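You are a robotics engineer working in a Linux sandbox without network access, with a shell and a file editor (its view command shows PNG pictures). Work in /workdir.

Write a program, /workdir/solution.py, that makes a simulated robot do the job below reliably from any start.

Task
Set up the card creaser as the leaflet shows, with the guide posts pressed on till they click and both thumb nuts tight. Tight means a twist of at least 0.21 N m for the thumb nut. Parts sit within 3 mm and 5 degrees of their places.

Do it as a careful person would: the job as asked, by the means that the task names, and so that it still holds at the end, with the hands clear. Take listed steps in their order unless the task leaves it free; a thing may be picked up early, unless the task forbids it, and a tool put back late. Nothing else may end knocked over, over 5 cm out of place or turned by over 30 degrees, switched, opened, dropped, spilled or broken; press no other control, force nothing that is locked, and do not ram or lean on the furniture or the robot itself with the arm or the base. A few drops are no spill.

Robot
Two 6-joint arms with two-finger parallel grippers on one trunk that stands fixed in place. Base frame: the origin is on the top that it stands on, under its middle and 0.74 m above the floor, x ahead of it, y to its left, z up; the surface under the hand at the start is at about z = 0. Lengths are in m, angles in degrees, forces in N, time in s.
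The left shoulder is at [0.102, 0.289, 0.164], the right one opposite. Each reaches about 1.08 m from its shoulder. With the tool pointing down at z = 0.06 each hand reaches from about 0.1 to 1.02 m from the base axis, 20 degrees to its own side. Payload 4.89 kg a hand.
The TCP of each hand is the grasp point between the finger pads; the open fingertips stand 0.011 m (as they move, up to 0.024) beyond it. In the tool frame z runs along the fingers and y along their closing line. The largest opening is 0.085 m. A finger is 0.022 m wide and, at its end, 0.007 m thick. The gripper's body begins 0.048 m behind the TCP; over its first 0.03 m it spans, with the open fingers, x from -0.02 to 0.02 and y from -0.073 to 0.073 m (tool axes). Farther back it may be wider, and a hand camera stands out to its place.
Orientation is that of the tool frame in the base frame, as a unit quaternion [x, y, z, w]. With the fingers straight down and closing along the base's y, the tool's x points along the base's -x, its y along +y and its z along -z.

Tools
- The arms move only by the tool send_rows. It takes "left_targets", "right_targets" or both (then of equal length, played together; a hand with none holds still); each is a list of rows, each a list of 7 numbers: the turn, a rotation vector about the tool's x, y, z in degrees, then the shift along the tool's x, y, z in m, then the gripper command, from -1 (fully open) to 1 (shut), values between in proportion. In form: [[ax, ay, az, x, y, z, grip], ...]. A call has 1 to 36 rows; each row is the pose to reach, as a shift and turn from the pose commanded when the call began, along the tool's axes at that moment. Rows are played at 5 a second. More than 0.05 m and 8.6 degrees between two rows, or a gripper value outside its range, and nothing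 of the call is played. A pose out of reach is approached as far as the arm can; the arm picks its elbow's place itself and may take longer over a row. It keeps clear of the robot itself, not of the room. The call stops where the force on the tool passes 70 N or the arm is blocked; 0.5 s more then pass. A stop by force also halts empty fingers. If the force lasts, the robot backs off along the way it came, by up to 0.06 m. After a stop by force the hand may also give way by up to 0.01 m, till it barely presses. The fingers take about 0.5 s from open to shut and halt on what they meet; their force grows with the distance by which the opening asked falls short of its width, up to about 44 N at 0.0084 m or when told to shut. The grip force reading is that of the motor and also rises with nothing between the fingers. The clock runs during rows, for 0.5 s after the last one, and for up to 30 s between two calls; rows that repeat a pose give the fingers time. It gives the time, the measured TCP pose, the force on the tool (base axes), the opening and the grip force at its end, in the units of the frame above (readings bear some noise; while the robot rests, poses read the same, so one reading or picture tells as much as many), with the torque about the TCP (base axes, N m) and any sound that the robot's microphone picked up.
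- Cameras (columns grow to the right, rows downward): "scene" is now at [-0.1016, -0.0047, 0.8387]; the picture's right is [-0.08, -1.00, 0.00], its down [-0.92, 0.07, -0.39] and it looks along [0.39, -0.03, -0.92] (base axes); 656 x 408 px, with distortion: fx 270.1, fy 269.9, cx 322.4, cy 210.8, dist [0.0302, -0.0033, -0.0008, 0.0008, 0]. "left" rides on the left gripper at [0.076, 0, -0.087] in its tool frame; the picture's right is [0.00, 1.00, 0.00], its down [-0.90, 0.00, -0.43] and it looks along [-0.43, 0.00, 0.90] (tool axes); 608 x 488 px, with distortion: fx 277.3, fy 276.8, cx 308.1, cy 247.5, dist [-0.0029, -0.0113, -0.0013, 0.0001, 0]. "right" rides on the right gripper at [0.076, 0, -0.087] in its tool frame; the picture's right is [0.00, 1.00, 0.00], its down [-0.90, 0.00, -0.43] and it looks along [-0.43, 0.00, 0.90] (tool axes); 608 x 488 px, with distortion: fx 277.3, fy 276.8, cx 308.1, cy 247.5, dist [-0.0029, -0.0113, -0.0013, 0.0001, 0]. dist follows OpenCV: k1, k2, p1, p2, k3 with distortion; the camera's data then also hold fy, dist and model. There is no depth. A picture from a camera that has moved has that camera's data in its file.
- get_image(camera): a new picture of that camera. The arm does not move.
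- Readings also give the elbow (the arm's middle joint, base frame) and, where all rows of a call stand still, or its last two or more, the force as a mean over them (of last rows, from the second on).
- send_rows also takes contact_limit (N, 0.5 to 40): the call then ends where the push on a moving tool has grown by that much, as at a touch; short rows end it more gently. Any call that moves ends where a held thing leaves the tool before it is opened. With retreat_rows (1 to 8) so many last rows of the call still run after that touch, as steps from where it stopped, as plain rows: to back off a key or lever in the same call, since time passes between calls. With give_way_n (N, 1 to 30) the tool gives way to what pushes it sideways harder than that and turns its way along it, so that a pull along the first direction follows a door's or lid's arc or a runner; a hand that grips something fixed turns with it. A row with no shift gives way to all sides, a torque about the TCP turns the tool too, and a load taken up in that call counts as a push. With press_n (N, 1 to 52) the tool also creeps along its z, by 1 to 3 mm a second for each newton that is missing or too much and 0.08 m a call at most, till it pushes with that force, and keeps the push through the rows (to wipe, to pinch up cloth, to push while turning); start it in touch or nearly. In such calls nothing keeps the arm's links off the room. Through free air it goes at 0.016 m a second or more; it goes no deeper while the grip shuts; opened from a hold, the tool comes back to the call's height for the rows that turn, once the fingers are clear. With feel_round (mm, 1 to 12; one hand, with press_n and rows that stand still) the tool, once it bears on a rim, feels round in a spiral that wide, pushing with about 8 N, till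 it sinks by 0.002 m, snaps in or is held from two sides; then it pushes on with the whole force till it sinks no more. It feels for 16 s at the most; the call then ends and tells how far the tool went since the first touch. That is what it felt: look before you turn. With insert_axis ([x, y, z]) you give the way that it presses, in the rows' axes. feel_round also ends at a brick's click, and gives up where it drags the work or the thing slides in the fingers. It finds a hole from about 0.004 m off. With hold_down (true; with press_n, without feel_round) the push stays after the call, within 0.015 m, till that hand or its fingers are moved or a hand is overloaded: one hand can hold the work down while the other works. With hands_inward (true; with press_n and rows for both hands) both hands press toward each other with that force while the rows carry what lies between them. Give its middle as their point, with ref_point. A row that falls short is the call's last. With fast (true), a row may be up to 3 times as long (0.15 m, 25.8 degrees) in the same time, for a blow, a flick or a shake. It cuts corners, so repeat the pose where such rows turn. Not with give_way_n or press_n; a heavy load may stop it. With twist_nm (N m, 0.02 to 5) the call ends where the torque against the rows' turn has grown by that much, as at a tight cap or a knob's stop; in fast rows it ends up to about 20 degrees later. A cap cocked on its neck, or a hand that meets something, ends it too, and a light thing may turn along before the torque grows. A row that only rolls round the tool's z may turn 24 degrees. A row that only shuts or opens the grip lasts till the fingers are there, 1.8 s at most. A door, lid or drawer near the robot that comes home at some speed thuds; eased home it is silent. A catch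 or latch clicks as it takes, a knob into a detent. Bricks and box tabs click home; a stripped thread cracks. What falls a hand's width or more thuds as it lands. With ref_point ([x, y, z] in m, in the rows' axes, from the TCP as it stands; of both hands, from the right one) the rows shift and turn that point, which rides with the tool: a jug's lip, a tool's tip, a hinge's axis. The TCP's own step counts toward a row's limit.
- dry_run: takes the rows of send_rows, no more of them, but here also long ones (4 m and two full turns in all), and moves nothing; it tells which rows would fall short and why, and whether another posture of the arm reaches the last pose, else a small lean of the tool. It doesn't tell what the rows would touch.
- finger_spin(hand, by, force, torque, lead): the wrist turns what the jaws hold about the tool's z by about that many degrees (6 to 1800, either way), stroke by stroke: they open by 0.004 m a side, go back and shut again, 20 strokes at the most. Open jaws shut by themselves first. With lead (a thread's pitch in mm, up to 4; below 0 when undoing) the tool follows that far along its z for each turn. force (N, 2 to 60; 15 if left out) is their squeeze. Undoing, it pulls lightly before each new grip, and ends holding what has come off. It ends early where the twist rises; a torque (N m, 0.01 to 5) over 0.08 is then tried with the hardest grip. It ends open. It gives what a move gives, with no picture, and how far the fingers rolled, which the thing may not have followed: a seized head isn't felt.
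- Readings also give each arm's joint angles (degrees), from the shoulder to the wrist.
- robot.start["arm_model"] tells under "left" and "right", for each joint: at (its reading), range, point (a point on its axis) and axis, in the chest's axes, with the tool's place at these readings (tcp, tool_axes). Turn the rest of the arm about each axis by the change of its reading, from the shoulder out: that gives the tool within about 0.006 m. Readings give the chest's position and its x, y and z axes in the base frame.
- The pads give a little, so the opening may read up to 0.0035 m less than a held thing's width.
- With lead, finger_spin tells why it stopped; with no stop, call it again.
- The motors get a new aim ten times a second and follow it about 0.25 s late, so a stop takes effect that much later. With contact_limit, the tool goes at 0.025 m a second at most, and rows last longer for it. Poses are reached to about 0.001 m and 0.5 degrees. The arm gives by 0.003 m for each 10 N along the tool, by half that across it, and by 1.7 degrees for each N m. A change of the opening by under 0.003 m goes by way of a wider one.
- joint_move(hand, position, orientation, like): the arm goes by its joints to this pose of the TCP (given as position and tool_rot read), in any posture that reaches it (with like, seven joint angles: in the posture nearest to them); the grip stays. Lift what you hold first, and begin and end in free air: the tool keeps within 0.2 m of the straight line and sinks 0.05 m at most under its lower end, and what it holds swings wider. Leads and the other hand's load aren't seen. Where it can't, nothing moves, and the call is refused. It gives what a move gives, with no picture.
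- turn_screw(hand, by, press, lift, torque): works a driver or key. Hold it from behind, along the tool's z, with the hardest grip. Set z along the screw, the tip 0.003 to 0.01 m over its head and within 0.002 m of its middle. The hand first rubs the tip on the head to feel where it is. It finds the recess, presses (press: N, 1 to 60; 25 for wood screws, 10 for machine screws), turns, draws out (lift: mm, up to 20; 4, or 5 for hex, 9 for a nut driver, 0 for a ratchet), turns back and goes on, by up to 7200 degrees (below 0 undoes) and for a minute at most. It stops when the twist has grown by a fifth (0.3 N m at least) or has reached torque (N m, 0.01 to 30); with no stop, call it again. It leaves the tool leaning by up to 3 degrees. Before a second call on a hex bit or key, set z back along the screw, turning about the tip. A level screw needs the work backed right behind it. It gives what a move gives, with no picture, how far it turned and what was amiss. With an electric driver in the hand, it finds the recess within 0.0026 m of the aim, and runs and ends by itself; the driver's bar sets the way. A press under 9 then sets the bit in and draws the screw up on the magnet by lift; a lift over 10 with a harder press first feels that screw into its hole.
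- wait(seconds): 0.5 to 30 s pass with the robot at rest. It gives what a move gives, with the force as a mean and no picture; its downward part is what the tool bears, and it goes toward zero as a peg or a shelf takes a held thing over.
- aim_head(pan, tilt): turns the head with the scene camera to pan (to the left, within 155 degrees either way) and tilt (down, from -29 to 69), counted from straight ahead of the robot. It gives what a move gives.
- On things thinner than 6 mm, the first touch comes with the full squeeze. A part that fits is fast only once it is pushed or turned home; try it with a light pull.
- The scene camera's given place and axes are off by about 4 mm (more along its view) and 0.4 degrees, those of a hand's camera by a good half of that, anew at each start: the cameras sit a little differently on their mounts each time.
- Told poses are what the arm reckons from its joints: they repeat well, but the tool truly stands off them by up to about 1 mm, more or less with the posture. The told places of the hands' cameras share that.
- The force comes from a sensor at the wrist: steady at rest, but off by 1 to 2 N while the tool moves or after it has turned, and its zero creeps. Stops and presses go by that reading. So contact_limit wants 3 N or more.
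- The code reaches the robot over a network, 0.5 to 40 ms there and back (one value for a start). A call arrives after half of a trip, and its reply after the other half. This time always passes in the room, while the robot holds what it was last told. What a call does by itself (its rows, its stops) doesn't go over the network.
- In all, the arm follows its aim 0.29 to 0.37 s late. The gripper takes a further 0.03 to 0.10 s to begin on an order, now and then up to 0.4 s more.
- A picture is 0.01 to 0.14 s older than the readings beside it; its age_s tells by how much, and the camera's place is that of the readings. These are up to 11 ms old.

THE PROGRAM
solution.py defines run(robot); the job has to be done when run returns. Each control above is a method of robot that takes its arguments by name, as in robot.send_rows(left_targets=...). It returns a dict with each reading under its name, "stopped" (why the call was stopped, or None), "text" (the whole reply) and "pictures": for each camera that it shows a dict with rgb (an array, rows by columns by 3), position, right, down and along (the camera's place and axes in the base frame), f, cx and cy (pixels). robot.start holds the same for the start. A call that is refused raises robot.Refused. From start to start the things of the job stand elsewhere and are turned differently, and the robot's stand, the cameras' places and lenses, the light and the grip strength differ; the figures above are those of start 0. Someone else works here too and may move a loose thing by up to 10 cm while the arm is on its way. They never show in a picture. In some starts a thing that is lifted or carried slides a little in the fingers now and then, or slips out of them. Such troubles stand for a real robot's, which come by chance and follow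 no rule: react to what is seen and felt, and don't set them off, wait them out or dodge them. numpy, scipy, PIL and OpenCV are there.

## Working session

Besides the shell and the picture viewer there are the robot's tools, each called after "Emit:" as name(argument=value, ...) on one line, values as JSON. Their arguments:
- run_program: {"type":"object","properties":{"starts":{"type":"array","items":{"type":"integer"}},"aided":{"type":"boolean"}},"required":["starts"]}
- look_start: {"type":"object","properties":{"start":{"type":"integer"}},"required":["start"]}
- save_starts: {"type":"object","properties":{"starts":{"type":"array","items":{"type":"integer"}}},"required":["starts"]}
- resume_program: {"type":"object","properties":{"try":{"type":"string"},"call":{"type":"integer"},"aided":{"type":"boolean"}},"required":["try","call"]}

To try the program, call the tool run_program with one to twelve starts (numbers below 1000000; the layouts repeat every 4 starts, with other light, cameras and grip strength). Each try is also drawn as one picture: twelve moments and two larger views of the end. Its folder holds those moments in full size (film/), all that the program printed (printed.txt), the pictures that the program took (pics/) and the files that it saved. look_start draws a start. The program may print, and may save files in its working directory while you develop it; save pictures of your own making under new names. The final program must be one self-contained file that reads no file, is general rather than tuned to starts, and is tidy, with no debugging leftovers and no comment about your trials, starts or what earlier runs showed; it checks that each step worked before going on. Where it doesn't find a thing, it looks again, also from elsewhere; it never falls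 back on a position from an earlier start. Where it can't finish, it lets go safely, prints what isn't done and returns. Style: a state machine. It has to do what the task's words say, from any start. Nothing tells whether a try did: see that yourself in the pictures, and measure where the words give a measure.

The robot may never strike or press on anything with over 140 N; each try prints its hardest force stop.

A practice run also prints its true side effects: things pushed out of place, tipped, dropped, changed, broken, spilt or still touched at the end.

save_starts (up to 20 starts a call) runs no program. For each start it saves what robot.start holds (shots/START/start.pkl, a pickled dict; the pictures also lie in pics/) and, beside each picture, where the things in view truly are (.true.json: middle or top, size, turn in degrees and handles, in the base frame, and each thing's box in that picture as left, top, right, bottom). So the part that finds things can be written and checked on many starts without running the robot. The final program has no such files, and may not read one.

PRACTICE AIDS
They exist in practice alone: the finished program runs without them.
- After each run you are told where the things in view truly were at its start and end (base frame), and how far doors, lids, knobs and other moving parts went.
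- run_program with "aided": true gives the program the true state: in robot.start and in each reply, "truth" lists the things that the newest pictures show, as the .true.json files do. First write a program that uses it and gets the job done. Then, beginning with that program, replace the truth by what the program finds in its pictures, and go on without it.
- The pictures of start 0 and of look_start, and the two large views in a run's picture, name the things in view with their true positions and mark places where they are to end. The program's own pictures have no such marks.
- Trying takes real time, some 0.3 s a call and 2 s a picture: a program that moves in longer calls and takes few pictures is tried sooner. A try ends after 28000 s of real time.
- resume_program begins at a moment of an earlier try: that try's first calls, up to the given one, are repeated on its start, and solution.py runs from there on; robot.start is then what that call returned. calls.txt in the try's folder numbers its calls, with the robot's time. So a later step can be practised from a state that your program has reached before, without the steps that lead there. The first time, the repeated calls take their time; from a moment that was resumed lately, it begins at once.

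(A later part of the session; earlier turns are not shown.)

```bash
cd /workdir && cat src/10_shapes.py src/20_things.py
```

```text
"""Sets up the card creaser: posts, card guide, spacers, wheels, bridge bar and thumb nuts.

Things are found by fitting edge models to the pictures of the hand cameras, which are calibrated
on the base plate. Lengths are in metres and angles in degrees.
"""
from dataclasses import dataclass, field, replace
from functools import lru_cache
from itertools import chain, combinations, islice, product

import cv2
import numpy as np
from scipy.ndimage import maximum_filter
from scipy.spatial.transform import Rotation as Rot

UP = np.array([0.0, 0.0, 1.0])


# ---------------------------------------------------------------- geometry

def vec(*values):
    return np.array(values, float)


def turn(axis, angle):
    return Rot.from_euler(axis, angle, degrees=True)


def wrap(angle, period=360.0):
    return (angle + period / 2) % period - period / 2


def heading(direction):
    return float(np.degrees(np.arctan2(direction[1], direction[0])))


def gap(a, b):
    """Distance between two points as seen from above."""
    return float(np.hypot(a[0] - b[0], a[1] - b[1]))


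def best_first(costed):
    return [item for _, item in sorted(costed, key=lambda entry: entry[0])]


@dataclass
class Pose:
    at: np.ndarray
    rot: Rot = field(default_factory=Rot.identity)

    def __call__(self, points):
        return self.rot.apply(points) + self.at

    def __mul__(self, other):
        return Pose(self(other.at), self.rot * other.rot)

    def inv(self):
        return Pose(-self.rot.inv().apply(self.at), self.rot.inv())

    def moved(self, shift):
        return Pose(self.at + shift, self.rot)

    def nudged(self, step):
        """Shifted by step[:3] and turned about its own origin by the rotation vector step[3:]."""
        return Pose(self.at + step[:3], Rot.from_rotvec(step[3:]) * self.rot)

    @property
    def yaw(self):
        return heading(self.rot.apply([1, 0, 0]))

    @property
    def tilt(self):
        return float(np.degrees(np.arccos(np.clip(self.rot.apply(UP)[2], -1, 1))))


# ---------------------------------------------------------------- edge models
# An edge is an array of rows [point (3), tangent (3), weight]; edges(eye) gives those seen from eye.

EDGE_STEP = 0.0025


def line_edge(start, end, weight):
    length = np.linalg.norm(end - start)
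    count = int(round(length / EDGE_STEP)) - 1
    if count < 1:
        return np.zeros((0, 7))
    points = start + np.outer(np.arange(1, count + 1) / (count + 1), end - start)
    return np.c_[points, np.tile([*(end - start) / length, weight], (count, 1))]


def arc_edge(centre, radius, weight, middle=0.0, half=np.pi):
    count = int(2 * half * max(radius, 0.006) / EDGE_STEP)
    a = middle + half * ((2 * np.arange(count) + 1) / max(count, 1) - 1)
    c, s, o = np.cos(a), np.sin(a), np.zeros(count)
    return np.c_[centre + radius * np.c_[c, s, o], -s, c, o, o + weight]


@dataclass
class Cylinder:
    radius: float
    low: float
    high: float
    bores: tuple = (0.0, 0.0)
    xy: tuple = (0.0, 0.0)
    weights: tuple = (1.0, 0.7, 0.4)    # the face in view, the flanks, the rim of the other face

    def edges(self, eye):
        face, flank, rim = self.weights
        middle = np.radians(heading(eye[:2] - self.xy))
        half = np.arccos(min(1.0, self.radius / max(gap(eye, self.xy), 1e-9)))
        found = []
        for z, bore, outward in zip((self.low, self.high), self.bores, (-1, 1)):
            centre = vec(*self.xy, z)
            if outward * (eye[2] - z) > 0.25 * gap(eye, self.xy):       # a face seen edge on shows as a rim
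                found += [arc_edge(centre, r, face) for r in (self.radius, bore) if r]
            else:
                found.append(arc_edge(centre, self.radius, rim, middle, half))
        for a in (middle - half, middle + half) if half > 0.5 else ():
            xy = self.xy + self.radius * vec(np.cos(a), np.sin(a))
            found.append(line_edge(vec(*xy, self.low), vec(*xy, self.high), flank))
        return np.vstack(found)


@dataclass
class Knurl:
    """The ribs round a cylinder, which show as stripes from the side."""
    radius: float
    low: float
    high: float
    weight: float

    def edges(self, eye):
        side_on = np.hypot(*eye[:2]) / np.linalg.norm(eye)
        ribs = turn("z", heading(eye) + np.arange(-30, 31, 12)).apply([self.radius, 0, 0])
        return np.vstack([line_edge(rib + UP * self.low, rib + UP * self.high, self.weight * side_on ** 4) for rib in ribs])


class Boss(Cylinder):
    """A stub under a wider head, which hides its root, and from above all of it."""

    def edges(self, eye):
        found = super().edges(eye)
        return found[(found[:, 2] < self.high) & (eye[2] < 0.5 * gap(eye, self.xy))]


@dataclass
class Prism:
    corners: list                       # convex, counterclockwise
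    low: float
    high: float
    holes: tuple = ()                   # (x, y, radius)
    weights: tuple = (1.0, 0.4, 0.3)    # the face in view, the upright edges, the rim of the other face

    def edges(self, eye):
        face, flank, rim = self.weights
        starts = np.array(self.corners, float)
        ends = np.roll(starts, -1, axis=0)
        facing = ((eye[:2] - starts) * (ends - starts)[:, ::-1] * [1, -1]).sum(1) > 0
        found = []
        for z, seen in ((self.low, eye[2] < self.low), (self.high, eye[2] > self.high)):
            found += [line_edge(vec(*a, z), vec(*b, z), face if seen else rim)
                      for a, b, front in zip(starts, ends, facing) if seen or front]
            found += [arc_edge(vec(x, y, z), r, face) for x, y, r in self.holes if seen]
        found += [line_edge(vec(*a, self.low), vec(*a, self.high), flank)
                  for a, front in zip(starts, facing | np.roll(facing, 1)) if front]
        return np.vstack(found)


@dataclass
class Block:
    size: tuple

    def edges(self, eye):
        """The outline of each face in view; it counts for more the more squarely the face is seen."""
        half, middle = np.divide(self.size, 2), UP * self.size[2] / 2
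        found = []
        for axis, side in product(range(3), (-1, 1)):
            facing = max(0.0, side * (eye - middle)[axis] - half[axis]) / np.linalg.norm(eye - middle)
            corners = [middle + half * np.roll([side, *corner], axis) for corner in rectangle(1, 1)]
            found += [line_edge(a, b, facing ** 2) for a, b in zip(corners, np.roll(corners, 1, axis=0))]
        return np.vstack(found)


def rectangle(x, y):
    return [(x, -y), (x, y), (-x, y), (-x, -y)]


BY_SHADE, BY_COLOUR = vec(1.0, 0.25, 0.3), vec(0.45, 1.0, 0.7)


@dataclass
class Model:
    solids: list
    gains: np.ndarray                   # how much brightness, red-green and yellow-blue count for its edges
    faintest: float = 0.007             # the slope, over the brightness, under which an edge fades out

    def edges(self, eye):
        found = np.vstack([solid.edges(eye) for solid in self.solids])
        return found[found[:, 6] > 0]


# ---------------------------------------------------------------- the gripper

FULL_OPENING = 0.0852


def fingertip(opening):
    """How far the fingertips stand beyond the TCP; they swing on links."""
    return 0.0235 - 0.0572 * (1 - np.sqrt(1 - ((opening / 2 - 0.007) / 0.0572) ** 2))


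def slab(x, *profile):
    """Corners of a convex body in the tool frame: a profile of (y, z) points drawn out between two x."""
    return np.array([(xi, y, z) for xi in x for y, z in profile])


def finger_blocks(opening):
    y, z = opening / 2, fingertip(opening)
    side = [slab((-0.011, 0.011), (y, z), (y + 0.007, z), (y + 0.013, z - 0.022), (y + 0.013, z - 0.038), (y, z - 0.038)),
            slab((-0.0137, 0.0137), (y + 0.007, z - 0.038), (y + 0.018, z - 0.036), (y + 0.036, z - 0.05),
                 (0.073, -0.075), (0.06, -0.09), (0.02, -0.09)),
            slab((-0.02, 0.02), (y + 0.001, z - 0.043), (y + 0.013, z - 0.038), (0.02, -0.085), (0.006, -0.085))]
    palm = slab((-0.02, 0.014), (-0.04, -0.052), (0.04, -0.052), (0.04, -0.09), (-0.04, -0.09))
    return side + [block * [1, -1, 1] for block in side] + [palm]


@lru_cache(maxsize=32)
def hand_points(opening):
    """Points all over the hand, with its camera and the wrist behind it, in the tool frame."""
    boxes = [((-0.038, 0.038), 0.038, -0.084, -0.16), ((-0.054, -0.03), 0.017, -0.083, -0.122),
             ((0.038, 0.098), 0.014, -0.083, -0.118), ((-0.05, 0.05), 0.05, -0.17, -0.32)]
    blocks = finger_blocks(opening) + [slab(x, (-y, near), (y, near), (y, far), (-y, far)) for x, y, near, far in boxes]
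    return np.vstack([np.linspace(a, b, int(np.linalg.norm(b - a) / 0.007) + 2)
                      for block in blocks for a, b in combinations(block, 2)])


def tool_turn(yaw, lean=0.0):
    """Fingers down; at yaw 0 they close along y, with the camera on the robot's side. lean lowers the camera."""
    return turn("z", yaw) * turn("y", 180 - lean)


@dataclass
class Column:
    """An obstacle: a rectangle with rounded corners that reaches from the table up to top."""
    place: Pose
    half: tuple
    radius: float
    top: float

    def distance(self, points):
        outside = np.maximum(np.abs(self.place.inv()(points)[:, :2]) - self.half, 0)
        return float(np.maximum(np.linalg.norm(outside, axis=1) - self.radius, points[:, 2] - self.top).min())


def pillar(xy, radius, top):
    return Column(Pose(vec(*xy[:2], 0)), (0, 0), radius, top)


def clearance(points, columns):
    middle, extent = points.mean(0), np.ptp(points[:, :2], axis=0).max()
    near = [c for c in columns if gap(c.place.at, middle) < extent + max(c.half) + c.radius + 0.1]
    return min([column.distance(points) for column in near], default=1.0)


# ---------------------------------------------------------------- the creaser and its parts
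# The plate's frame has its origin on the table and y toward the amber dot.

PLATE_HALF, PLATE_TOP = 0.08, 0.014
SHAFT_Y, SHAFT_RADIUS, SHOULDER, STUD_TOP = 0.0255, 0.008, 0.165, 0.191
DOT_Y, PIN_TOP = 0.064, 0.026
SCREWS = rectangle(0.0659, 0.0659)
POST_PINS, GUIDE_PINS = [(0.056, -0.0106), (0.056, 0.0106)], [(-0.056, -0.018), (-0.056, 0.018)]
PLATE = Model([Prism(rectangle(PLATE_HALF, PLATE_HALF), 0, PLATE_TOP, ((0, DOT_Y, 0.007), (0, -DOT_Y, 0.007)), (0.5, 0, 0))]
              + [Cylinder(0.006, PLATE_TOP, 0.02, xy=xy, weights=(1, 0, 0)) for xy in SCREWS], BY_COLOUR)
SHAFTS = Model([Cylinder(radius, low, high, xy=(0, y), weights=(1, 0.6, 0)) for y in (SHAFT_Y, -SHAFT_Y)
                for radius, low, high in ((SHAFT_RADIUS, 0.11, 0.1643), (0.004, 0.175, 0.1895))], BY_COLOUR)


@dataclass(eq=False)
class Kind:
    """A kind of part. It stands on z = 0 of its own frame, with its length along x."""
    name: str
    model: Model
    size: tuple
    grip: float                         # height of the fingertips over its underside
    hue: tuple                          # bounds on red-green and yellow-blue, each over brightness
    shade: tuple = (0.0, 9.0)           # bounds on its brightness over the table's
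    bore: float = 0.0
    sure: float = 0.78                  # the agreement of edges at which it counts as seen
    underside: Model = None             # what shows on top when it stands on its head; None if both ends are alike
    outline: Model = None               # what shows when it has fallen over, where the model doesn't serve for that

    @property
    def round(self):
        return self.size[0] == self.size[1]

    @property
    def height(self):
        return self.size[2]

    @property
    def middle(self):
        return UP * self.height / 2

    def looks(self, pose):
        return self.outline if self.outline and pose.tilt > 45 else self.model

    def skin(self):
        """Points just inside the material, to read its colour at."""
        if self.round:
            ring = arc_edge(np.zeros(3), (self.size[0] / 2 + self.bore) / 2, 1)[:, :2]
        else:
            ring = np.array(list(product((-0.42, -0.3, 0.3, 0.42), (-0.25, 0.25)))) * self.size[:2]
        return np.array([(*xy, z * self.height) for xy in ring for z in (0.05, 0.95)])

    def corners(self):
        """Points whose hull holds the part."""
        ring = arc_edge(np.zeros(3), self.size[0] / 2, 1)[:, :2] if self.round else rectangle(*np.divide(self.size[:2], 2))
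        return np.array([(*xy, z) for xy in ring for z in (0, self.height)])

    def resting(self, rot):
        """The pose in which it rests on the table, turned by rot, with its middle over the origin."""
        return Pose(vec(*-rot.apply(self.middle)[:2], -rot.apply(self.corners())[:, 2].min()), rot)

    def postures(self, fallen):
        """How it may rest, each with the yaws that look different."""
        ends = (0, 180) if fallen and self.underside else (0,)
        found = [(turn("x", end), [0] if self.round else range(0, 180, 6)) for end in ends]
        if fallen:
            found += [(turn(axis, 90), range(0, 180 * len(ends), 8)) for axis in ("y" if self.round else "yx")]
        return [(self.resting(rot), yaws) for rot, yaws in found]

    def flipped(self, pose):
        return pose * Pose(UP * self.height, turn("x", 180))


def rings(radius, *places):
    return Model([Cylinder(radius, 0, 0, xy=xy, weights=(1, 0, 0.01)) for xy in places], BY_SHADE)


def spacer(name, height, grip, hue):
    model = Model([Cylinder(0.014, 0, height, (0.0085, 0.0085))], BY_COLOUR)
    return Kind(name, model, (0.028, 0.028, height), grip, hue, bore=0.0085)


NEUTRAL = ((-0.12, 0.12), (-0.3, 0.3))
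GREEN = ((-0.9, -0.15), (-0.35, 0.35))
GLOSSY_GREEN = ((-0.9, -0.07), (-0.35, 0.35))
GUIDE_JAW = [(0.028, -0.012), (0.028, 0.012), (0.007, 0.012), (0.001, 0.002), (0.001, -0.002), (0.007, -0.012)]

RED = spacer("red spacer", 0.037, 0.024, ((0.45, 3.0), (0.0, 1.5)))
BLUE = spacer("blue spacer", 0.068, 0.048, ((-0.9, -0.1), (-2.0, -0.35)))
YELLOW = spacer("yellow spacer", 0.018, 0.002, ((-0.1, 0.27), (0.3, 1.0)))
RIDGED = Kind("ridged wheel", Model([Cylinder(0.023, 0, 0.014, (0.009, 0.009), weights=(1, 0, 0)),
                                     Cylinder(0.025, 0.0065, 0.0075, weights=(0, 0, 0.3))], BY_COLOUR),
              (0.05, 0.05, 0.014), 0.002, ((0.05, 0.6), (0.5, 1.5)), bore=0.009, sure=0.62)
GROOVED = Kind("grooved wheel", Model([Cylinder(0.0247, 0, 0.014, (0.0092, 0.0092))], BY_SHADE),
               (0.05, 0.05, 0.014), 0.002, NEUTRAL, (0.0, 0.75), bore=0.009, sure=0.72)
POST = Kind("guide post", Model([Cylinder(0.0098, 0, 0.047, (0.004, 0), weights=(1, 1, 0.5))], BY_SHADE),
            (0.02, 0.02, 0.048), 0.022, NEUTRAL, (0.8, 1.9), bore=0.003, sure=0.54, underside=rings(0.004, (0, 0)))
NUT = Kind("thumb nut", Model([Cylinder(0.0145, 0.005, 0.017, (0, 0.0045))], BY_SHADE),
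           (0.03, 0.03, 0.017), 0.004, NEUTRAL, (0.3, 2.2), bore=0.0045, sure=0.58, underside=rings(0.009, (0, 0)),
           outline=Model([Cylinder(0.0147, 0.005, 0.017, (0, 0.0045), weights=(1, 0.7, 0.7)), Knurl(0.0147, 0.005, 0.017, 1),
                          Boss(0.009, 0, 0.005, (0.0045, 0), weights=(1, 1, 1))], BY_SHADE))
GUIDE = Kind("card guide", Model([Prism([(s * x, s * y) for x, y in GUIDE_JAW], 0, 0.045, weights=(1, 0.3, 0.2))
                                  for s in (1, -1)], BY_SHADE), (0.056, 0.024, 0.045), 0.019, NEUTRAL, (0.9, 9.0),
             sure=0.5, underside=rings(0.0035, (0.018, 0), (-0.018, 0)),
             outline=Model([Block((0.056, 0.024, 0.045))], BY_SHADE))
BAR = Kind("bridge bar", Model([Prism(rectangle(0.05, 0.014), 0, 0.012, ((SHAFT_Y, 0, 0.0046), (-SHAFT_Y, 0, 0.0046)))],
                               BY_COLOUR), (0.1, 0.028, 0.012), 0.0015, GREEN)
KINDS = (POST, GUIDE, RED, RIDGED, GROOVED, BLUE, YELLOW, BAR, NUT)


@dataclass
class Step:
    kind: Kind
    seat: Pose                          # where the part belongs, in the plate's frame

    def __str__(self):
        y = self.seat.at[1]
        return self.kind.name + ("" if y == 0 else " on the amber side" if y > 0 else " on the black side")


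def leaflet_steps():
    """The order of the leaflet. Within a pair, the side last worked on comes first."""
    across = turn("z", -90)
    steps = [Step(POST, Pose(vec(*pin, PLATE_TOP))) for pin in POST_PINS]
    steps.append(Step(GUIDE, Pose(vec(*np.mean(GUIDE_PINS, axis=0), PLATE_TOP), across)))
    level, order = PLATE_TOP, 1
    for pair in ((RED, RED), (RIDGED, GROOVED), (BLUE, BLUE), (RIDGED, GROOVED), (YELLOW, YELLOW)):
        steps += [Step(kind, Pose(vec(0, y, level))) for kind, y in zip(pair, (SHAFT_Y, -SHAFT_Y))][::order]
        level, order = level + pair[0].height, -order
    steps.append(Step(BAR, Pose(vec(0, 0, SHOULDER), across)))
    return steps + [Step(NUT, Pose(vec(0, y, SHOULDER + BAR.height))) for y in (SHAFT_Y, -SHAFT_Y)]
```

```bash
cd /workdir && cat src/30_view.py src/40_find.py
```

```text
# ---------------------------------------------------------------- pictures

CAMERA_MOUNT = Pose(vec(0.0757, 0.0, -0.0863), Rot.from_euler("xyz", [-25.5, 0, 90], degrees=True))
TONES = np.float32([[1 / 3, 1 / 3, 1 / 3], [1, -1, 0], [0.5, 0.5, -1]])


def slopes_of(image):
    return [cv2.Sobel(image, cv2.CV_32F, i, 1 - i, scale=1 / 8) for i in (1, 0)]


class View:
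    """One picture and the pose of its camera. A hand camera's pose is taken from the tool's."""

    def __init__(self, picture, tcp=None, mount=CAMERA_MOUNT, opening=0.0):
        self.lens = [picture["f"], picture.get("fy", picture["f"]), picture["cx"], picture["cy"]]
        self.dist = list(picture.get("dist", [0.0] * 5))
        self.image = cv2.GaussianBlur(np.asarray(picture["rgb"], np.float32), (0, 0), 0.8)
        self.tones = self.image @ TONES.T
        self.dx, self.dy = slopes_of(self.tones)
        self.grain = np.percentile(np.hypot(self.dx, self.dy), 40, axis=(0, 1))
        self.free = np.ones(self.image.shape[:2], np.float32)       # where edges may be looked for
        self.bare = self.free.copy()                                # where the table's colour may be read
        axes = Rot.from_matrix(np.array([picture["right"], picture["down"], picture["along"]]).T)
        self.camera = Pose(np.array(picture["position"], float), axes)
        if tcp is not None:
            self.tool = Pose(tcp, axes * CAMERA_MOUNT.rot.inv())
            self.camera = self.tool * mount
            for block in finger_blocks(opening):
                self.cover(self.tool(block))

    def cover(self, corners, mask=None):
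        """Marks what a convex body hides as not to be looked at."""
        if self.camera.inv()(corners)[:, 2].min() > 0.005:
            hull = cv2.convexHull(np.round(self.project(corners)).astype(np.int32))
            cv2.fillConvexPoly(self.free if mask is None else mask, hull, 0.0)

    def project(self, points, camera=None):
        q = (camera or self.camera).inv()(np.reshape(points, (-1, 3)))
        x, y = np.clip(q[:, :2] / np.maximum(q[:, 2:], 1e-4), -1.7, 1.7).T
        k1, k2, p1, p2, k3 = self.dist
        r2 = x * x + y * y
        gain = 1 + r2 * (k1 + r2 * (k2 + r2 * k3))
        u = x * gain + 2 * p1 * x * y + p2 * (r2 + 2 * x * x)
        v = y * gain + 2 * p2 * x * y + p1 * (r2 + 2 * y * y)
        return np.c_[u, v] * self.lens[:2] + self.lens[2:]

    @staticmethod
    def sample(image, uv):
        uv = np.asarray(uv, np.float32)
        grid = uv if uv.ndim == 3 else uv[:, None]
        values = cv2.remap(image, np.ascontiguousarray(grid), None, cv2.INTER_LINEAR)
        return values if uv.ndim == 3 else values[:, 0]

    def from_above(self, xs, ys, z):
        """The picture laid flat on the level z, with rows along y, and where it is valid."""
        x, y = np.meshgrid(xs, ys)
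        uv = self.project(np.dstack([x, y, np.full_like(x, z)])).reshape(*x.shape, 2)
        return self.sample(self.tones, uv), self.sample(self.free, uv) > 0.99

    def trace(self, model, pose):
        """The model's edge points in view: their places on the model, pixels, normals and weights."""
        edges = model.edges(pose.inv()(self.camera.at))
        uv = self.project(pose(edges[:, :3]))
        along = self.project(pose(edges[:, :3] + 0.001 * edges[:, 3:6])) - uv
        normals = along[:, ::-1] * [1, -1] / np.maximum(np.linalg.norm(along, axis=1, keepdims=True), 1e-9)
        return edges[:, :3], uv, normals, edges[:, 6] * (self.sample(self.free, uv) > 0.99), edges[:, 6].sum()

    def noise_floor(self, model, tones):
        return 1.5 * np.linalg.norm(self.grain * model.gains) + model.faintest * tones[..., 0]

    def edge_profiles(self, model, uv, normals, offsets):
        """The contrast across each edge point at the offsets, and how edge-like it is, from -1 to 1."""
        grid = uv[:, None] + offsets[None, :, None] * normals[:, None]
        dx, dy = self.sample(self.dx, grid) * model.gains, self.sample(self.dy, grid) * model.gains
        nx, ny = normals.T[:, :, None, None]
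        across, along = ((dx * nx + dy * ny) ** 2).sum(2), ((dy * nx - dx * ny) ** 2).sum(2)
        floor = self.noise_floor(model, self.sample(self.tones, grid))
        return np.sqrt(across), (across - 2 * along) / (across + 2 * along + floor ** 2)

    def match(self, model, pose, reach):
        """Pairs the model's edge points with edges of the picture within reach pixels."""
        points, uv, normals, weights, _ = self.trace(model, pose)
        offsets = np.arange(-reach, reach + 0.1, 0.5)
        contrast, likeness = self.edge_profiles(model, uv, normals, offsets)
        before, here, after = contrast[:, :-2], contrast[:, 1:-1], contrast[:, 2:]
        merit = ((here >= before) & (here > after)) * here * np.maximum(likeness[:, 1:-1], 0)
        merit = merit * np.exp(-(offsets[1:-1] / reach) ** 2)
        pick = np.arange(len(uv)), merit.argmax(1)
        shift = 0.25 * (before - after)[pick] / np.minimum((before - 2 * here + after)[pick], -1e-6)
        found = uv + (offsets[1:-1][pick[1]] + np.clip(shift, -0.5, 0.5))[:, None] * normals
        weights = weights * (self.sample(self.free, found) > 0.99)
        return points, found, normals, weights * np.maximum(likeness[:, 1:-1][pick], 0) * (merit[pick] > 0)

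    def agreement(self, model, pose):
        """How well the picture bears out the model's edges, up to 1, and the share of them in view."""
        _, uv, normals, weights, total = self.trace(model, pose)
        likeness = self.edge_profiles(model, uv, normals, vec(-0.7, 0, 0.7))[1].max(1)
        return float(likeness @ weights / max(weights.sum(), 1e-6)), float(weights.sum() / total)


def solve(misfit, weights, spread, tolerance):
    """Robust least squares near zero for misfit(step), each unknown held back by its spread."""
    base = misfit(np.zeros(len(spread)))
    slopes = np.zeros((len(base), len(spread)))
    for i in np.flatnonzero(spread):
        slopes[:, i] = (misfit(np.eye(len(spread))[i] * 1e-4) - base) * spread[i] / 1e-4
    step = np.zeros(len(spread))
    for _ in range(6):
        trust = weights / (1 + ((base + slopes @ step) / tolerance) ** 2)
        step = -np.linalg.solve(slopes.T @ (slopes * trust[:, None]) + np.eye(len(spread)), slopes.T @ (base * trust))
    return step * spread


def fit(view, model, pose, spread, frame=None, reaches=(5, 3, 2, 2)):
    """Moves a model onto its edges in a view. spread frees its six motions in the frame's axes."""
    axes = (frame or Rot.identity()).as_matrix()
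    for reach in reaches:
        points, found, normals, weights = view.match(model, pose, reach)

        def stepped(step):
            return pose.nudged(np.r_[axes @ step[:3], axes @ step[3:]])

        pose = stepped(solve(lambda step: ((view.project(stepped(step)(points)) - found) * normals).sum(1),
                             weights, np.array(spread, float), reach / 4))
    return pose


# ---------------------------------------------------------------- finding things

GRID = 0.0015


@dataclass(eq=False)
class Sighting:
    kind: Kind
    pose: Pose
    score: float
    range: float = 0.0
    proof: float = 0.0                  # how plainly it showed which of its ends is which

    @property
    def centre(self):
        return self.pose(self.kind.middle)

    @property
    def axis(self):
        return self.pose.rot.apply(UP)

    @property
    def lying(self):
        return 45 < self.pose.tilt < 135

    @property
    def facing(self):
        """The heading of its upright axis if it lies, else that of its length."""
        return heading(self.axis) if self.lying else self.pose.yaw

    @property
    def sure(self):
        if self.kind is GUIDE and self.pose.tilt > 45:
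            return 0.72
        return float(np.clip(self.kind.sure, 0.6, 0.66)) if self.lying else self.kind.sure


def likely_poses(view, model, rest, yaws, area, count):
    """Where in the area the model, lying as rest says and turned by one of the yaws, best suits the edges."""
    edges = model.edges(rest.inv()(UP * 50))
    points, tangents = rest(edges[:, :3]), rest.rot.apply(edges[:, 3:6])
    level = float(np.median(points[:, 2]))
    reach = int(np.abs(points[:, :2]).max() * 1.42 / GRID) + 3
    xs, ys = (np.arange(low - reach * GRID, high + reach * GRID, GRID) for low, high in area)
    flat, valid = view.from_above(xs, ys, level)
    dx, dy = (slope * np.float32(model.gains) for slope in slopes_of(flat))
    valid = cv2.erode(valid.astype(np.float32), np.ones((3, 3)))
    norm = valid / ((dx * dx + dy * dy).sum(2) + (0.7 * view.noise_floor(model, flat)) ** 2)
    lie = [np.float32(part.sum(2) * norm) for part in (dy * dy - dx * dx, -2 * dx * dy)]
    best, best_yaw = np.full(valid.shape, -1.0), np.zeros(valid.shape)
    for yaw in yaws:
        where = np.round(turn("z", yaw).apply(points)[:, 1::-1] / GRID).astype(int) + reach
        twice = 2 * (np.arctan2(tangents[:, 1], tangents[:, 0]) + np.radians(yaw))
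        total = 0
        for image, wave in zip(lie, (np.cos(twice), np.sin(twice))):
            kernel = np.zeros((2 * reach + 1,) * 2, np.float32)
            np.add.at(kernel, tuple(where.T), wave * edges[:, 6] / edges[:, 6].sum())
            total = total + cv2.filter2D(image, -1, cv2.GaussianBlur(kernel, (0, 0), 0.6))
        best_yaw[total > best] = yaw
        best = np.maximum(best, total)
    best[:reach] = best[-reach:] = best[:, :reach] = best[:, -reach:] = -1
    peaks = np.argwhere((best == maximum_filter(best, 9)) & (best > 0.22))
    peaks = sorted(map(tuple, peaks), key=lambda peak: -best[peak])[:count]
    return [Pose(vec(xs[j], ys[i], 0), turn("z", best_yaw[i, j])) * rest for i, j in peaks]


def colour_of(view, points):
    uv = view.project(points)
    uv = uv[view.sample(view.free, uv) > 0.99]
    return np.median(view.sample(view.image, uv), axis=0) + 1 if len(uv) else np.ones(3)


def table_colour(view, centre, radius):
    for margins in ((0.012, 0.03, 0.05), (0.08, 0.11)):
        points = np.vstack([arc_edge(vec(*centre[:2], 0), radius + margin, 1)[:, :3] for margin in margins])
        bare = view.sample(view.bare, view.project(points)) > 0.99
        if bare.mean() > 0.3:
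            break
    return colour_of(view, points[bare] if bare.any() else points)


def tone(colour, white):
    """Brightness over that of white, and red-green and yellow-blue over brightness."""
    shade, red, yellow = TONES @ (colour / white)
    return shade, red / shade, yellow / shade


def within(values, bounds):
    return all(low <= value <= high for value, (low, high) in zip(values, bounds))


def tone_of(view, kind, pose):
    skin = pose(kind.skin())
    white = table_colour(view, pose(kind.middle), max(kind.size) / 2)
    return tone(colour_of(view, skin[skin[:, 2] >= skin[:, 2].mean()]), white)


def has_colour(view, kind, pose):
    return within(tone_of(view, kind, pose), (kind.shade, *kind.hue))


def square(centre, half):
    return [(c - half, c + half) for c in centre[:2]]


def fit_resting(view, kind, pose):
    """Fits a part that rests on the table to the view, from a pose near its own."""
    spins = not (kind.round and (pose.tilt < 10 or pose.tilt > 170))
    return fit(view, kind.looks(pose), pose, [0.003, 0.003, 0, 0, 0, 0.1 * spins], reaches=(3, 2, 2))


def fit_again(view, part):
    """Fits a known part to the view of a hand over it. That shows a lying one end on, so it stays put lengthwise."""
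    model = part.kind.looks(part.pose)
    pose = (fit(view, model, part.pose, [0, 0.003, 0, 0, 0, 0.1], turn("z", part.facing), (3, 2, 2))
            if part.lying else fit_resting(view, part.kind, part.pose))
    return replace(part, pose=pose), view.agreement(model, pose)[0] / part.sure


def judge(view, kind, pose):
    """Rates the guess that such a part rests about there, by its edges and its colour."""
    pose = fit_resting(view, kind, pose)
    score, share = view.agreement(kind.looks(pose), pose)
    plausible = share > 0.55 and has_colour(view, kind, pose)
    return Sighting(kind, pose, score * plausible * min(1.0, 0.55 + 0.6 * share),
                    float(np.linalg.norm(view.camera.at - pose.at)))


def overlap(view, a, b):
    """Whether two sightings claim much the same pixels, or some of the same table."""
    def shared(outline):
        hulls = [cv2.convexHull(np.float32(outline(part.pose(part.kind.corners())))) for part in (a, b)]
        return cv2.intersectConvexConvex(*hulls)[0] / min(map(cv2.contourArea, hulls))

    return shared(view.project) > 0.55 or shared(lambda corners: 1000 * corners[:, :2]) > 0.15


def is_same(a, b):
    """Whether two sightings put the same kind at much the same place and in the same posture, but for its ends."""
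    return a.kind is b.kind and gap(a.centre, b.centre) < 0.012 and abs(a.axis @ b.axis) > 0.9


def right_way_up(view, part, earlier):
    """Tells a part's ends apart by the one toward the camera, unless they showed more plainly earlier."""
    def facing(pose):
        eye = pose.inv()(view.camera.at)
        return -eye[2] / np.linalg.norm(eye)

    kind = part.kind
    if not kind.underside:
        return part
    toward, away = sorted((part.pose, kind.flipped(part.pose)), key=facing, reverse=True)
    mark = fit(view, kind.underside, fit_resting(view, kind, toward), [0.002, 0.002, 0.0005, 0, 0, 0], reaches=(4, 3, 2))
    marked = facing(toward) > 0.25 and view.agreement(kind.underside, mark)[0] > 0.5
    pose = toward if marked else away if facing(toward) > 0.25 else part.pose
    proof = facing(toward) + 0.2 * marked
    for old in earlier:
        if is_same(old, part) and min(old.proof, 0.7) > proof:
            pose, proof = toward if old.axis @ toward.rot.apply(UP) > 0 else away, old.proof
    return replace(part, pose=fit_resting(view, kind, pose), proof=proof)


def is_borne(pose, kind, level, plate, fallen):
    """Whether there is something under a part at that level; one that fell may lean on the plate's edge."""
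    inside = PLATE_HALF - np.abs(plate.inv()(pose(kind.middle))[:2]).max()
    return inside > 0.005 if level else inside < (0.005 if fallen else -0.006)


def find_parts(view, kinds, area, plate, fallen):
    """All guesses at parts of these kinds in the area; fallen kinds may lie any way, and on the plate too."""
    found = []
    for kind in kinds:
        for (rest, yaws), level in product(kind.postures(kind in fallen), (0, PLATE_TOP) if kind in fallen else (0,)):
            poses = [pose for pose in likely_poses(view, kind.looks(rest), rest.moved(UP * level), yaws, area, 40)
                     if is_borne(pose, kind, level, plate, kind in fallen) and has_colour(view, kind, pose)]
            found += [judge(view, kind, pose) for pose in poses[:10]]
    return found


def is_seated(view, kind, seat):
    pose = fit(view, kind.model, seat, [0.0004, 0.0004, 0.002, 0, 0, 0 if kind.round else 0.03], reaches=(2, 2))
    score, share = view.agreement(kind.model, pose)
    enough = 0.12 if kind is GROOVED else 0.35      # the black wheel stands out little from the plate
    return score > enough and share > 0.7 and np.linalg.norm(pose.at - seat.at) < 0.004


def find_plate(view, area):
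    """The plate's pose, turned by its amber dot; None where the view doesn't show it."""
    best, best_score = None, 0.3
    face = np.array([(x, y, PLATE_TOP) for x, y in rectangle(0.04, 0.055) + rectangle(0.068, 0.045)])
    for rough in likely_poses(view, PLATE, Pose(np.zeros(3)), range(0, 180, 4), area, 6):
        white = table_colour(view, rough.at, 1.3 * PLATE_HALF)
        turns = [rough * Pose(np.zeros(3), turn("z", 90 * k)) for k in range(4)]
        amber = [tone(colour_of(view, pose(vec(0, DOT_Y, PLATE_TOP))), white)[2] for pose in turns]
        pose = fit(view, PLATE, turns[int(np.argmax(amber))], [0.005, 0.005, 0, 0, 0, 0.05])
        score = view.agreement(PLATE, pose)[0]
        if score > best_score and max(amber) > 0.25 and within(tone(colour_of(view, pose(face)), white)[1:], GLOSSY_GREEN):
            best, best_score = pose, score
    return best


def calibrate(views, plate):
    """The plate's pose and the camera's mount that together explain views taken with the hand turned."""
    mount = CAMERA_MOUNT
    spread = np.r_[0.01, 0.01, 0, 0, 0, 0.1, [0.003] * 3, [0.002] * 3]
    for reach, models in [(r, [PLATE]) for r in (10, 6, 3)] + [(r, [PLATE, SHAFTS]) for r in (5, 3, 2, 2)]:
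        matches = [(view, *view.match(model, plate, reach)) for view in views for model in models]

        def misfit(step):
            return np.concatenate([
                ((view.project(plate.nudged(step[:6])(points), view.tool * mount.nudged(step[6:])) - found) * normals).sum(1)
                for view, points, found, normals, _ in matches])

        step = solve(misfit, np.concatenate([match[-1] for match in matches]), spread, reach / 4)
        plate, mount = plate.nudged(step[:6]), mount.nudged(step[6:])
        for view in views:
            view.camera = view.tool * mount
    return plate, mount


def find_held(view, kind, expected):
    """A held part's pose in the tool frame. It counts as sunk, or as swung, only where that suits the picture better."""
    def best_fit(xs, zs, spread):
        poses = [fit(view, kind.model, view.tool * expected.moved(vec(x, 0, z)), spread, view.tool.rot, (4, 3, 2, 2))
                 for x, z in product(xs, zs)]
        pose = max(poses, key=lambda pose: view.agreement(kind.model, pose)[0])
        return view.agreement(kind.model, pose)[0], view.tool.inv() * pose

    score, held = best_fit([0], [0], [0.002, 0.0003, 0, 0, 0, 0])
    sunk_score, sunk = best_fit([0], (0.002, 0.005, 0.008, 0.012), [0, 0.0003, 0.003, 0, 0, 0])
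    if sunk_score > score + (-0.05 if held.at[0] > expected.at[0] + 0.001 else 0.1):
        score, held = sunk_score, sunk
    swung_score, swung = best_fit((-0.005, 0, 0.005), (-0.003, 0.002, 0.007), [0.003, 0.0003, 0.003, 0, 0.08, 0])
    if swung_score > max(score + 0.2, 0.8 * kind.sure):
        return swung
    return held if score > 0.4 * kind.sure else expected
```

```bash
cd /workdir && cat src/60_table.py src/65_grasp.py; cat elb.py
```

```text
# ---------------------------------------------------------------- what stands where

WORK_AREA = [(-0.05, 0.55), (-0.62, 0.55)]
SPOTS = [vec(x, y, 0) for x, y in product(np.arange(0.12, 0.43, 0.03), np.arange(-0.2, 0.3, 0.03))]
ROBOT_FEET = [pillar((0, 0), 0.05, 0.06), pillar((0.06, 0.42), 0.078, 0.1), pillar((0.06, -0.42), 0.078, 0.1)]


def toward_leaflet(points):
    """How far the points reach into the far strip of the table, where the leaflet stands."""
    return float(np.max(points[points[:, 2] < 0.28, 0] - 0.48, initial=0.0))


def column_of(kind, pose):
    corners = pose(kind.corners())
    top = corners[:, 2].max()
    if kind.round and abs(pose.tilt - 90) > 80:
        return pillar(pose.at, kind.size[0] / 2, top)
    middle, sides, angle = cv2.minAreaRect(np.float32(corners[:, :2]))
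    return Column(Pose(vec(*middle, 0), turn("z", angle)), tuple(np.divide(sides, 2)), 0.0, top)


class Table:
    """The loose parts as last seen, and the steps that are done."""

    def __init__(self):
        self.loose, self.done = [], []
        self.fallen = set()             # kinds of which a part may have fallen over

    def fixed(self, plate):
        stubs = [(xy, 0.007, 0.02) for xy in SCREWS] + [(xy, 0.004, PIN_TOP) for xy in POST_PINS + GUIDE_PINS]
        shafts = [((0, y), SHAFT_RADIUS, STUD_TOP) for y in (SHAFT_Y, -SHAFT_Y)]
        return (ROBOT_FEET + [Column(plate, (PLATE_HALF, PLATE_HALF), 0.0, PLATE_TOP)]
                + [pillar(plate(vec(*xy, 0)), radius, top) for xy, radius, top in stubs + shafts]
                + [column_of(step.kind, plate * step.seat) for step in self.done])

    def obstacles(self, plate, but=None):
        return self.fixed(plate) + [column_of(part.kind, part.pose) for part in self.loose
                                    if but is None or gap(part.centre, but.centre) > 0.012]

    def mask_creaser(self, view, plate):
        def block(xy, half, low, high):
            return plate(np.array([(*np.add(xy, corner), z) for corner in rectangle(half, half) for z in (low, high)]))

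        view.cover(block((0, 0), PLATE_HALF, 0, PLATE_TOP), view.bare)
        for xy in SCREWS:
            view.cover(block(xy, 0.006, PLATE_TOP, 0.02))
        for y in (SHAFT_Y, -SHAFT_Y):
            view.cover(block((0, y), SHAFT_RADIUS, PLATE_TOP, STUD_TOP))
        for step in self.done:
            view.cover((plate * step.seat)(step.kind.corners()))

    def find(self, view, plate, area, kinds, strictness=1.0):
        """The loose parts in the area that the view shows. Of two readings of a thing, the likelier one counts."""
        def likelihood(part):
            return part.score + 0.15 * any(is_same(part, old) for old in self.loose)

        self.mask_creaser(view, plate)
        fixed, kept = self.fixed(plate), []
        for part in sorted(find_parts(view, kinds, area, plate, self.fallen), key=likelihood, reverse=True):
            if (part.score >= strictness * part.sure and within(part.centre, WORK_AREA)
                    and clearance(part.centre[None], fixed) > 0.003 and clearance(part.centre[None], ROBOT_FEET) > 0.02
                    and not any(overlap(view, part, other) for other in kept)):
                kept.append(part)
        return [right_way_up(view, part, self.loose) if part.kind in self.fallen else part for part in kept]

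    def note(self, view, plate, area, kinds):
        """Brings the loose parts in the area up to date from a view, and gives those that it shows."""
        seen = self.find(view, plate, area, kinds)
        for old in list(self.loose):
            rivals = [new for new in seen if gap(new.centre, old.centre) < 0.4 * (new.kind.size[1] + old.kind.size[1])]
            if any(new.range > old.range + 0.1 and (new.kind is not old.kind or gap(new.centre, old.centre) < 0.004)
                   for new in rivals):
                seen = [new for new in seen if new not in rivals]
            elif rivals or self.is_gone(view, old, seen):
                self.loose.remove(old)
        self.loose += seen
        return seen

    @staticmethod
    def is_gone(view, part, seen):
        again = judge(view, part.kind, part.pose)
        return (again.range < max(0.3, part.range) and view.agreement(part.kind.model, part.pose)[1] > 0.85
                and again.score < 0.7 * part.sure and not any(overlap(view, part, other) for other in seen))

    def forget(self, part):
        self.loose = [other for other in self.loose if gap(other.centre, part.centre) > 0.012]

    def remember(self, part):
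        self.forget(part)
        self.loose.append(part)

    def free_spots(self, plate, near, arms):
        """Spots of the table that have room round them and that both arms reach, best first."""
        obstacles = self.obstacles(plate)
        spots = [spot for spot in SPOTS if min(gap(spot, arm.base) for arm in arms) > 0.3]
        return sorted(spots, key=lambda spot: 0.1 * gap(spot, near) - min(clearance(spot[None], obstacles), 0.08))


# ---------------------------------------------------------------- grasps

PAD_BITE = 0.006                        # the point that is gripped lies this far up from the fingertips
FINGER_ROOM = 0.016                     # the fingers come down this much wider than the part
LETTING_GO = 0.008                      # and this much wider to leave it, or where there is little room
RIGHTING = (45, -45)                    # a part taken at one of these leans and put down at the other is turned by 90


@dataclass
class Grasp:
    tool: Pose
    held: Pose                          # the part in the tool frame
    width: float
    lean: float
    opening: float                      # with which the fingers come down
    flaw: float = 0.0                   # above 0 for a makeshift, which only serves to move the part


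def swing_of(held):
    """The lean of the tool at which the held part is upright."""
    up = held.rot.apply(UP)
    return wrap(np.degrees(np.arctan2(up[0], up[2])) + 180)


def grasps_of(part, leans):
    """Grasps that close across the part's upright axis, as deep as what it rests on allows."""
    kind, pose, lying, facing = part.kind, part.pose, part.lying, part.facing
    spins = kind.round and not lying
    levels = [kind.height - kind.grip - PAD_BITE if pose.tilt > 90 else kind.grip + PAD_BITE]
    if lying:
        levels = [share * kind.height for share in ((0.55, 0.25, 0.8) if kind.height > 0.03 else (0.55,))]
    for yaw, lean, level in product(range(-180, 180, 15) if spins else (facing, facing + 180), leans, levels):
        rot, bite = tool_turn(yaw, lean), pose(UP * level)
        width = kind.size[1] if kind.round else np.ptp(pose(kind.corners()) @ rot.apply([0, 1, 0]))
        now = bite[2] - pose(kind.corners())[:, 2].min()
        later = now if lean not in RIGHTING else level if lying else kind.size[1] / 2
        sine, cosine = abs(np.sin(np.radians(lean))), np.cos(np.radians(lean))
        aside = np.clip(0.7 * (later - now), -0.004, 0.004)         # toward the pad's lower corner
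        depth = min(PAD_BITE, (min(now + aside * sine, later - aside * sine) - 0.0015 - 0.011 * sine) / cosine)
        tool = Pose(bite - rot.apply([aside * np.sign(lean), 0, fingertip(width) - depth]), rot)
        square_on = pose if lying or not (spins or yaw != facing) else Pose(pose.at, turn("z", yaw - pose.yaw) * pose.rot)
        grasp = Grasp(tool, tool.inv() * square_on, width, lean, width + FINGER_ROOM)
        if grasp.opening < FULL_OPENING and (lean not in RIGHTING or abs(swing_of(grasp.held)) < pose.tilt):
            yield grasp


def makeshifts_of(part, leans):
    """Grasps for a part that is hemmed in: by any two opposite sides, with the pads' edges, or high up."""
    corners = part.pose(part.kind.corners())
    yaws = range(-180, 180, 15) if part.kind.round and not part.lying else part.facing + vec(0, 90, 180, 270)
    for yaw, lean, aside, lift in product(yaws, leans, (0, -0.008, 0.008), (0, 0.004, 0.01)):
        rot = tool_turn(yaw, lean)
        width = round(np.ptp(corners @ rot.apply([0, 1, 0])), 3)
        tool = Pose(part.centre + UP * lift - rot.apply([aside, 0, fingertip(min(width, FULL_OPENING)) - 0.003]), rot)
        if width + FINGER_ROOM < FULL_OPENING and tool(np.vstack(finger_blocks(width)))[:, 2].min() > 0.0015:
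            yield Grasp(tool, tool.inv() * part.pose, width, lean, width + FINGER_ROOM, 1 + 2000 * abs(aside) + 3000 * lift)


def hover_over(tool):
    return raised(tool, max(0.115, tool.at[2] + 0.05))
from lg import *
import glob,re,pickle
class R: start=pickle.load(open('shots/2/start.pkl','rb')); Refused=ValueError
A={'l':Arm(R(),'left'),'r':Arm(R(),'right')}
def elbow(a,pose):
    ahead=turn('z',a.facing(pose)).apply([1,0,0]); out=a.wrist(pose)[2]-a.base; span=np.linalg.norm(out)
    rise=np.arctan2(out[2],out@ahead)+np.arccos(np.clip((0.425**2+span**2-0.392**2)/(2*0.425*span),-1,1))
    return a.base+0.425*(np.cos(rise)*ahead+np.sin(rise)*UP)
if __name__=='__main__':
  a=A['l']; print(elbow(a,a.pose),R.start['left_elbow'])
  for lean in (22.7,-22.7): p=Pose(vec(0.1435,0.2952,0.2811),tool_turn(41.5,lean)); print(lean,elbow(a,p),a.facing(p))
  for o,r,h in ((20,.34,.38),(20,.3,.68),(20,.24,.7),(0,.24,.7),(-20,.24,.7),(-45,.24,.7),(-70,.24,.7),(-90,.24,.7)): p=a.outpost(o,r,h); print(o,r,h,p.at,elbow(a,p),a.wrist(p)[2])
  for f in sorted(glob.glob('runs/0[12]*/log.txt'))[-34:]:
    best={}; st=''
    for l in open(f):
        if l.startswith('=='): st=l.split()[1]
        m=re.match(r'  #(\d+) [\d.]+ ([lr]) \d+ .*?\[([-\d., e]+)\] yaw ([-\d.]+) tilt ([\d.]+)',l)
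        if m and float(m[5])<3:
            e=elbow(A[m[2]],Pose(np.array(eval(m[3])),tool_turn(float(m[4]))))
            if abs(e[1])>best.get(m[2],(0,))[0]: best[m[2]]=(round(abs(e[1]),3),st,m[3])
    print(f[5:16],best['l'],best['r'][0])
```

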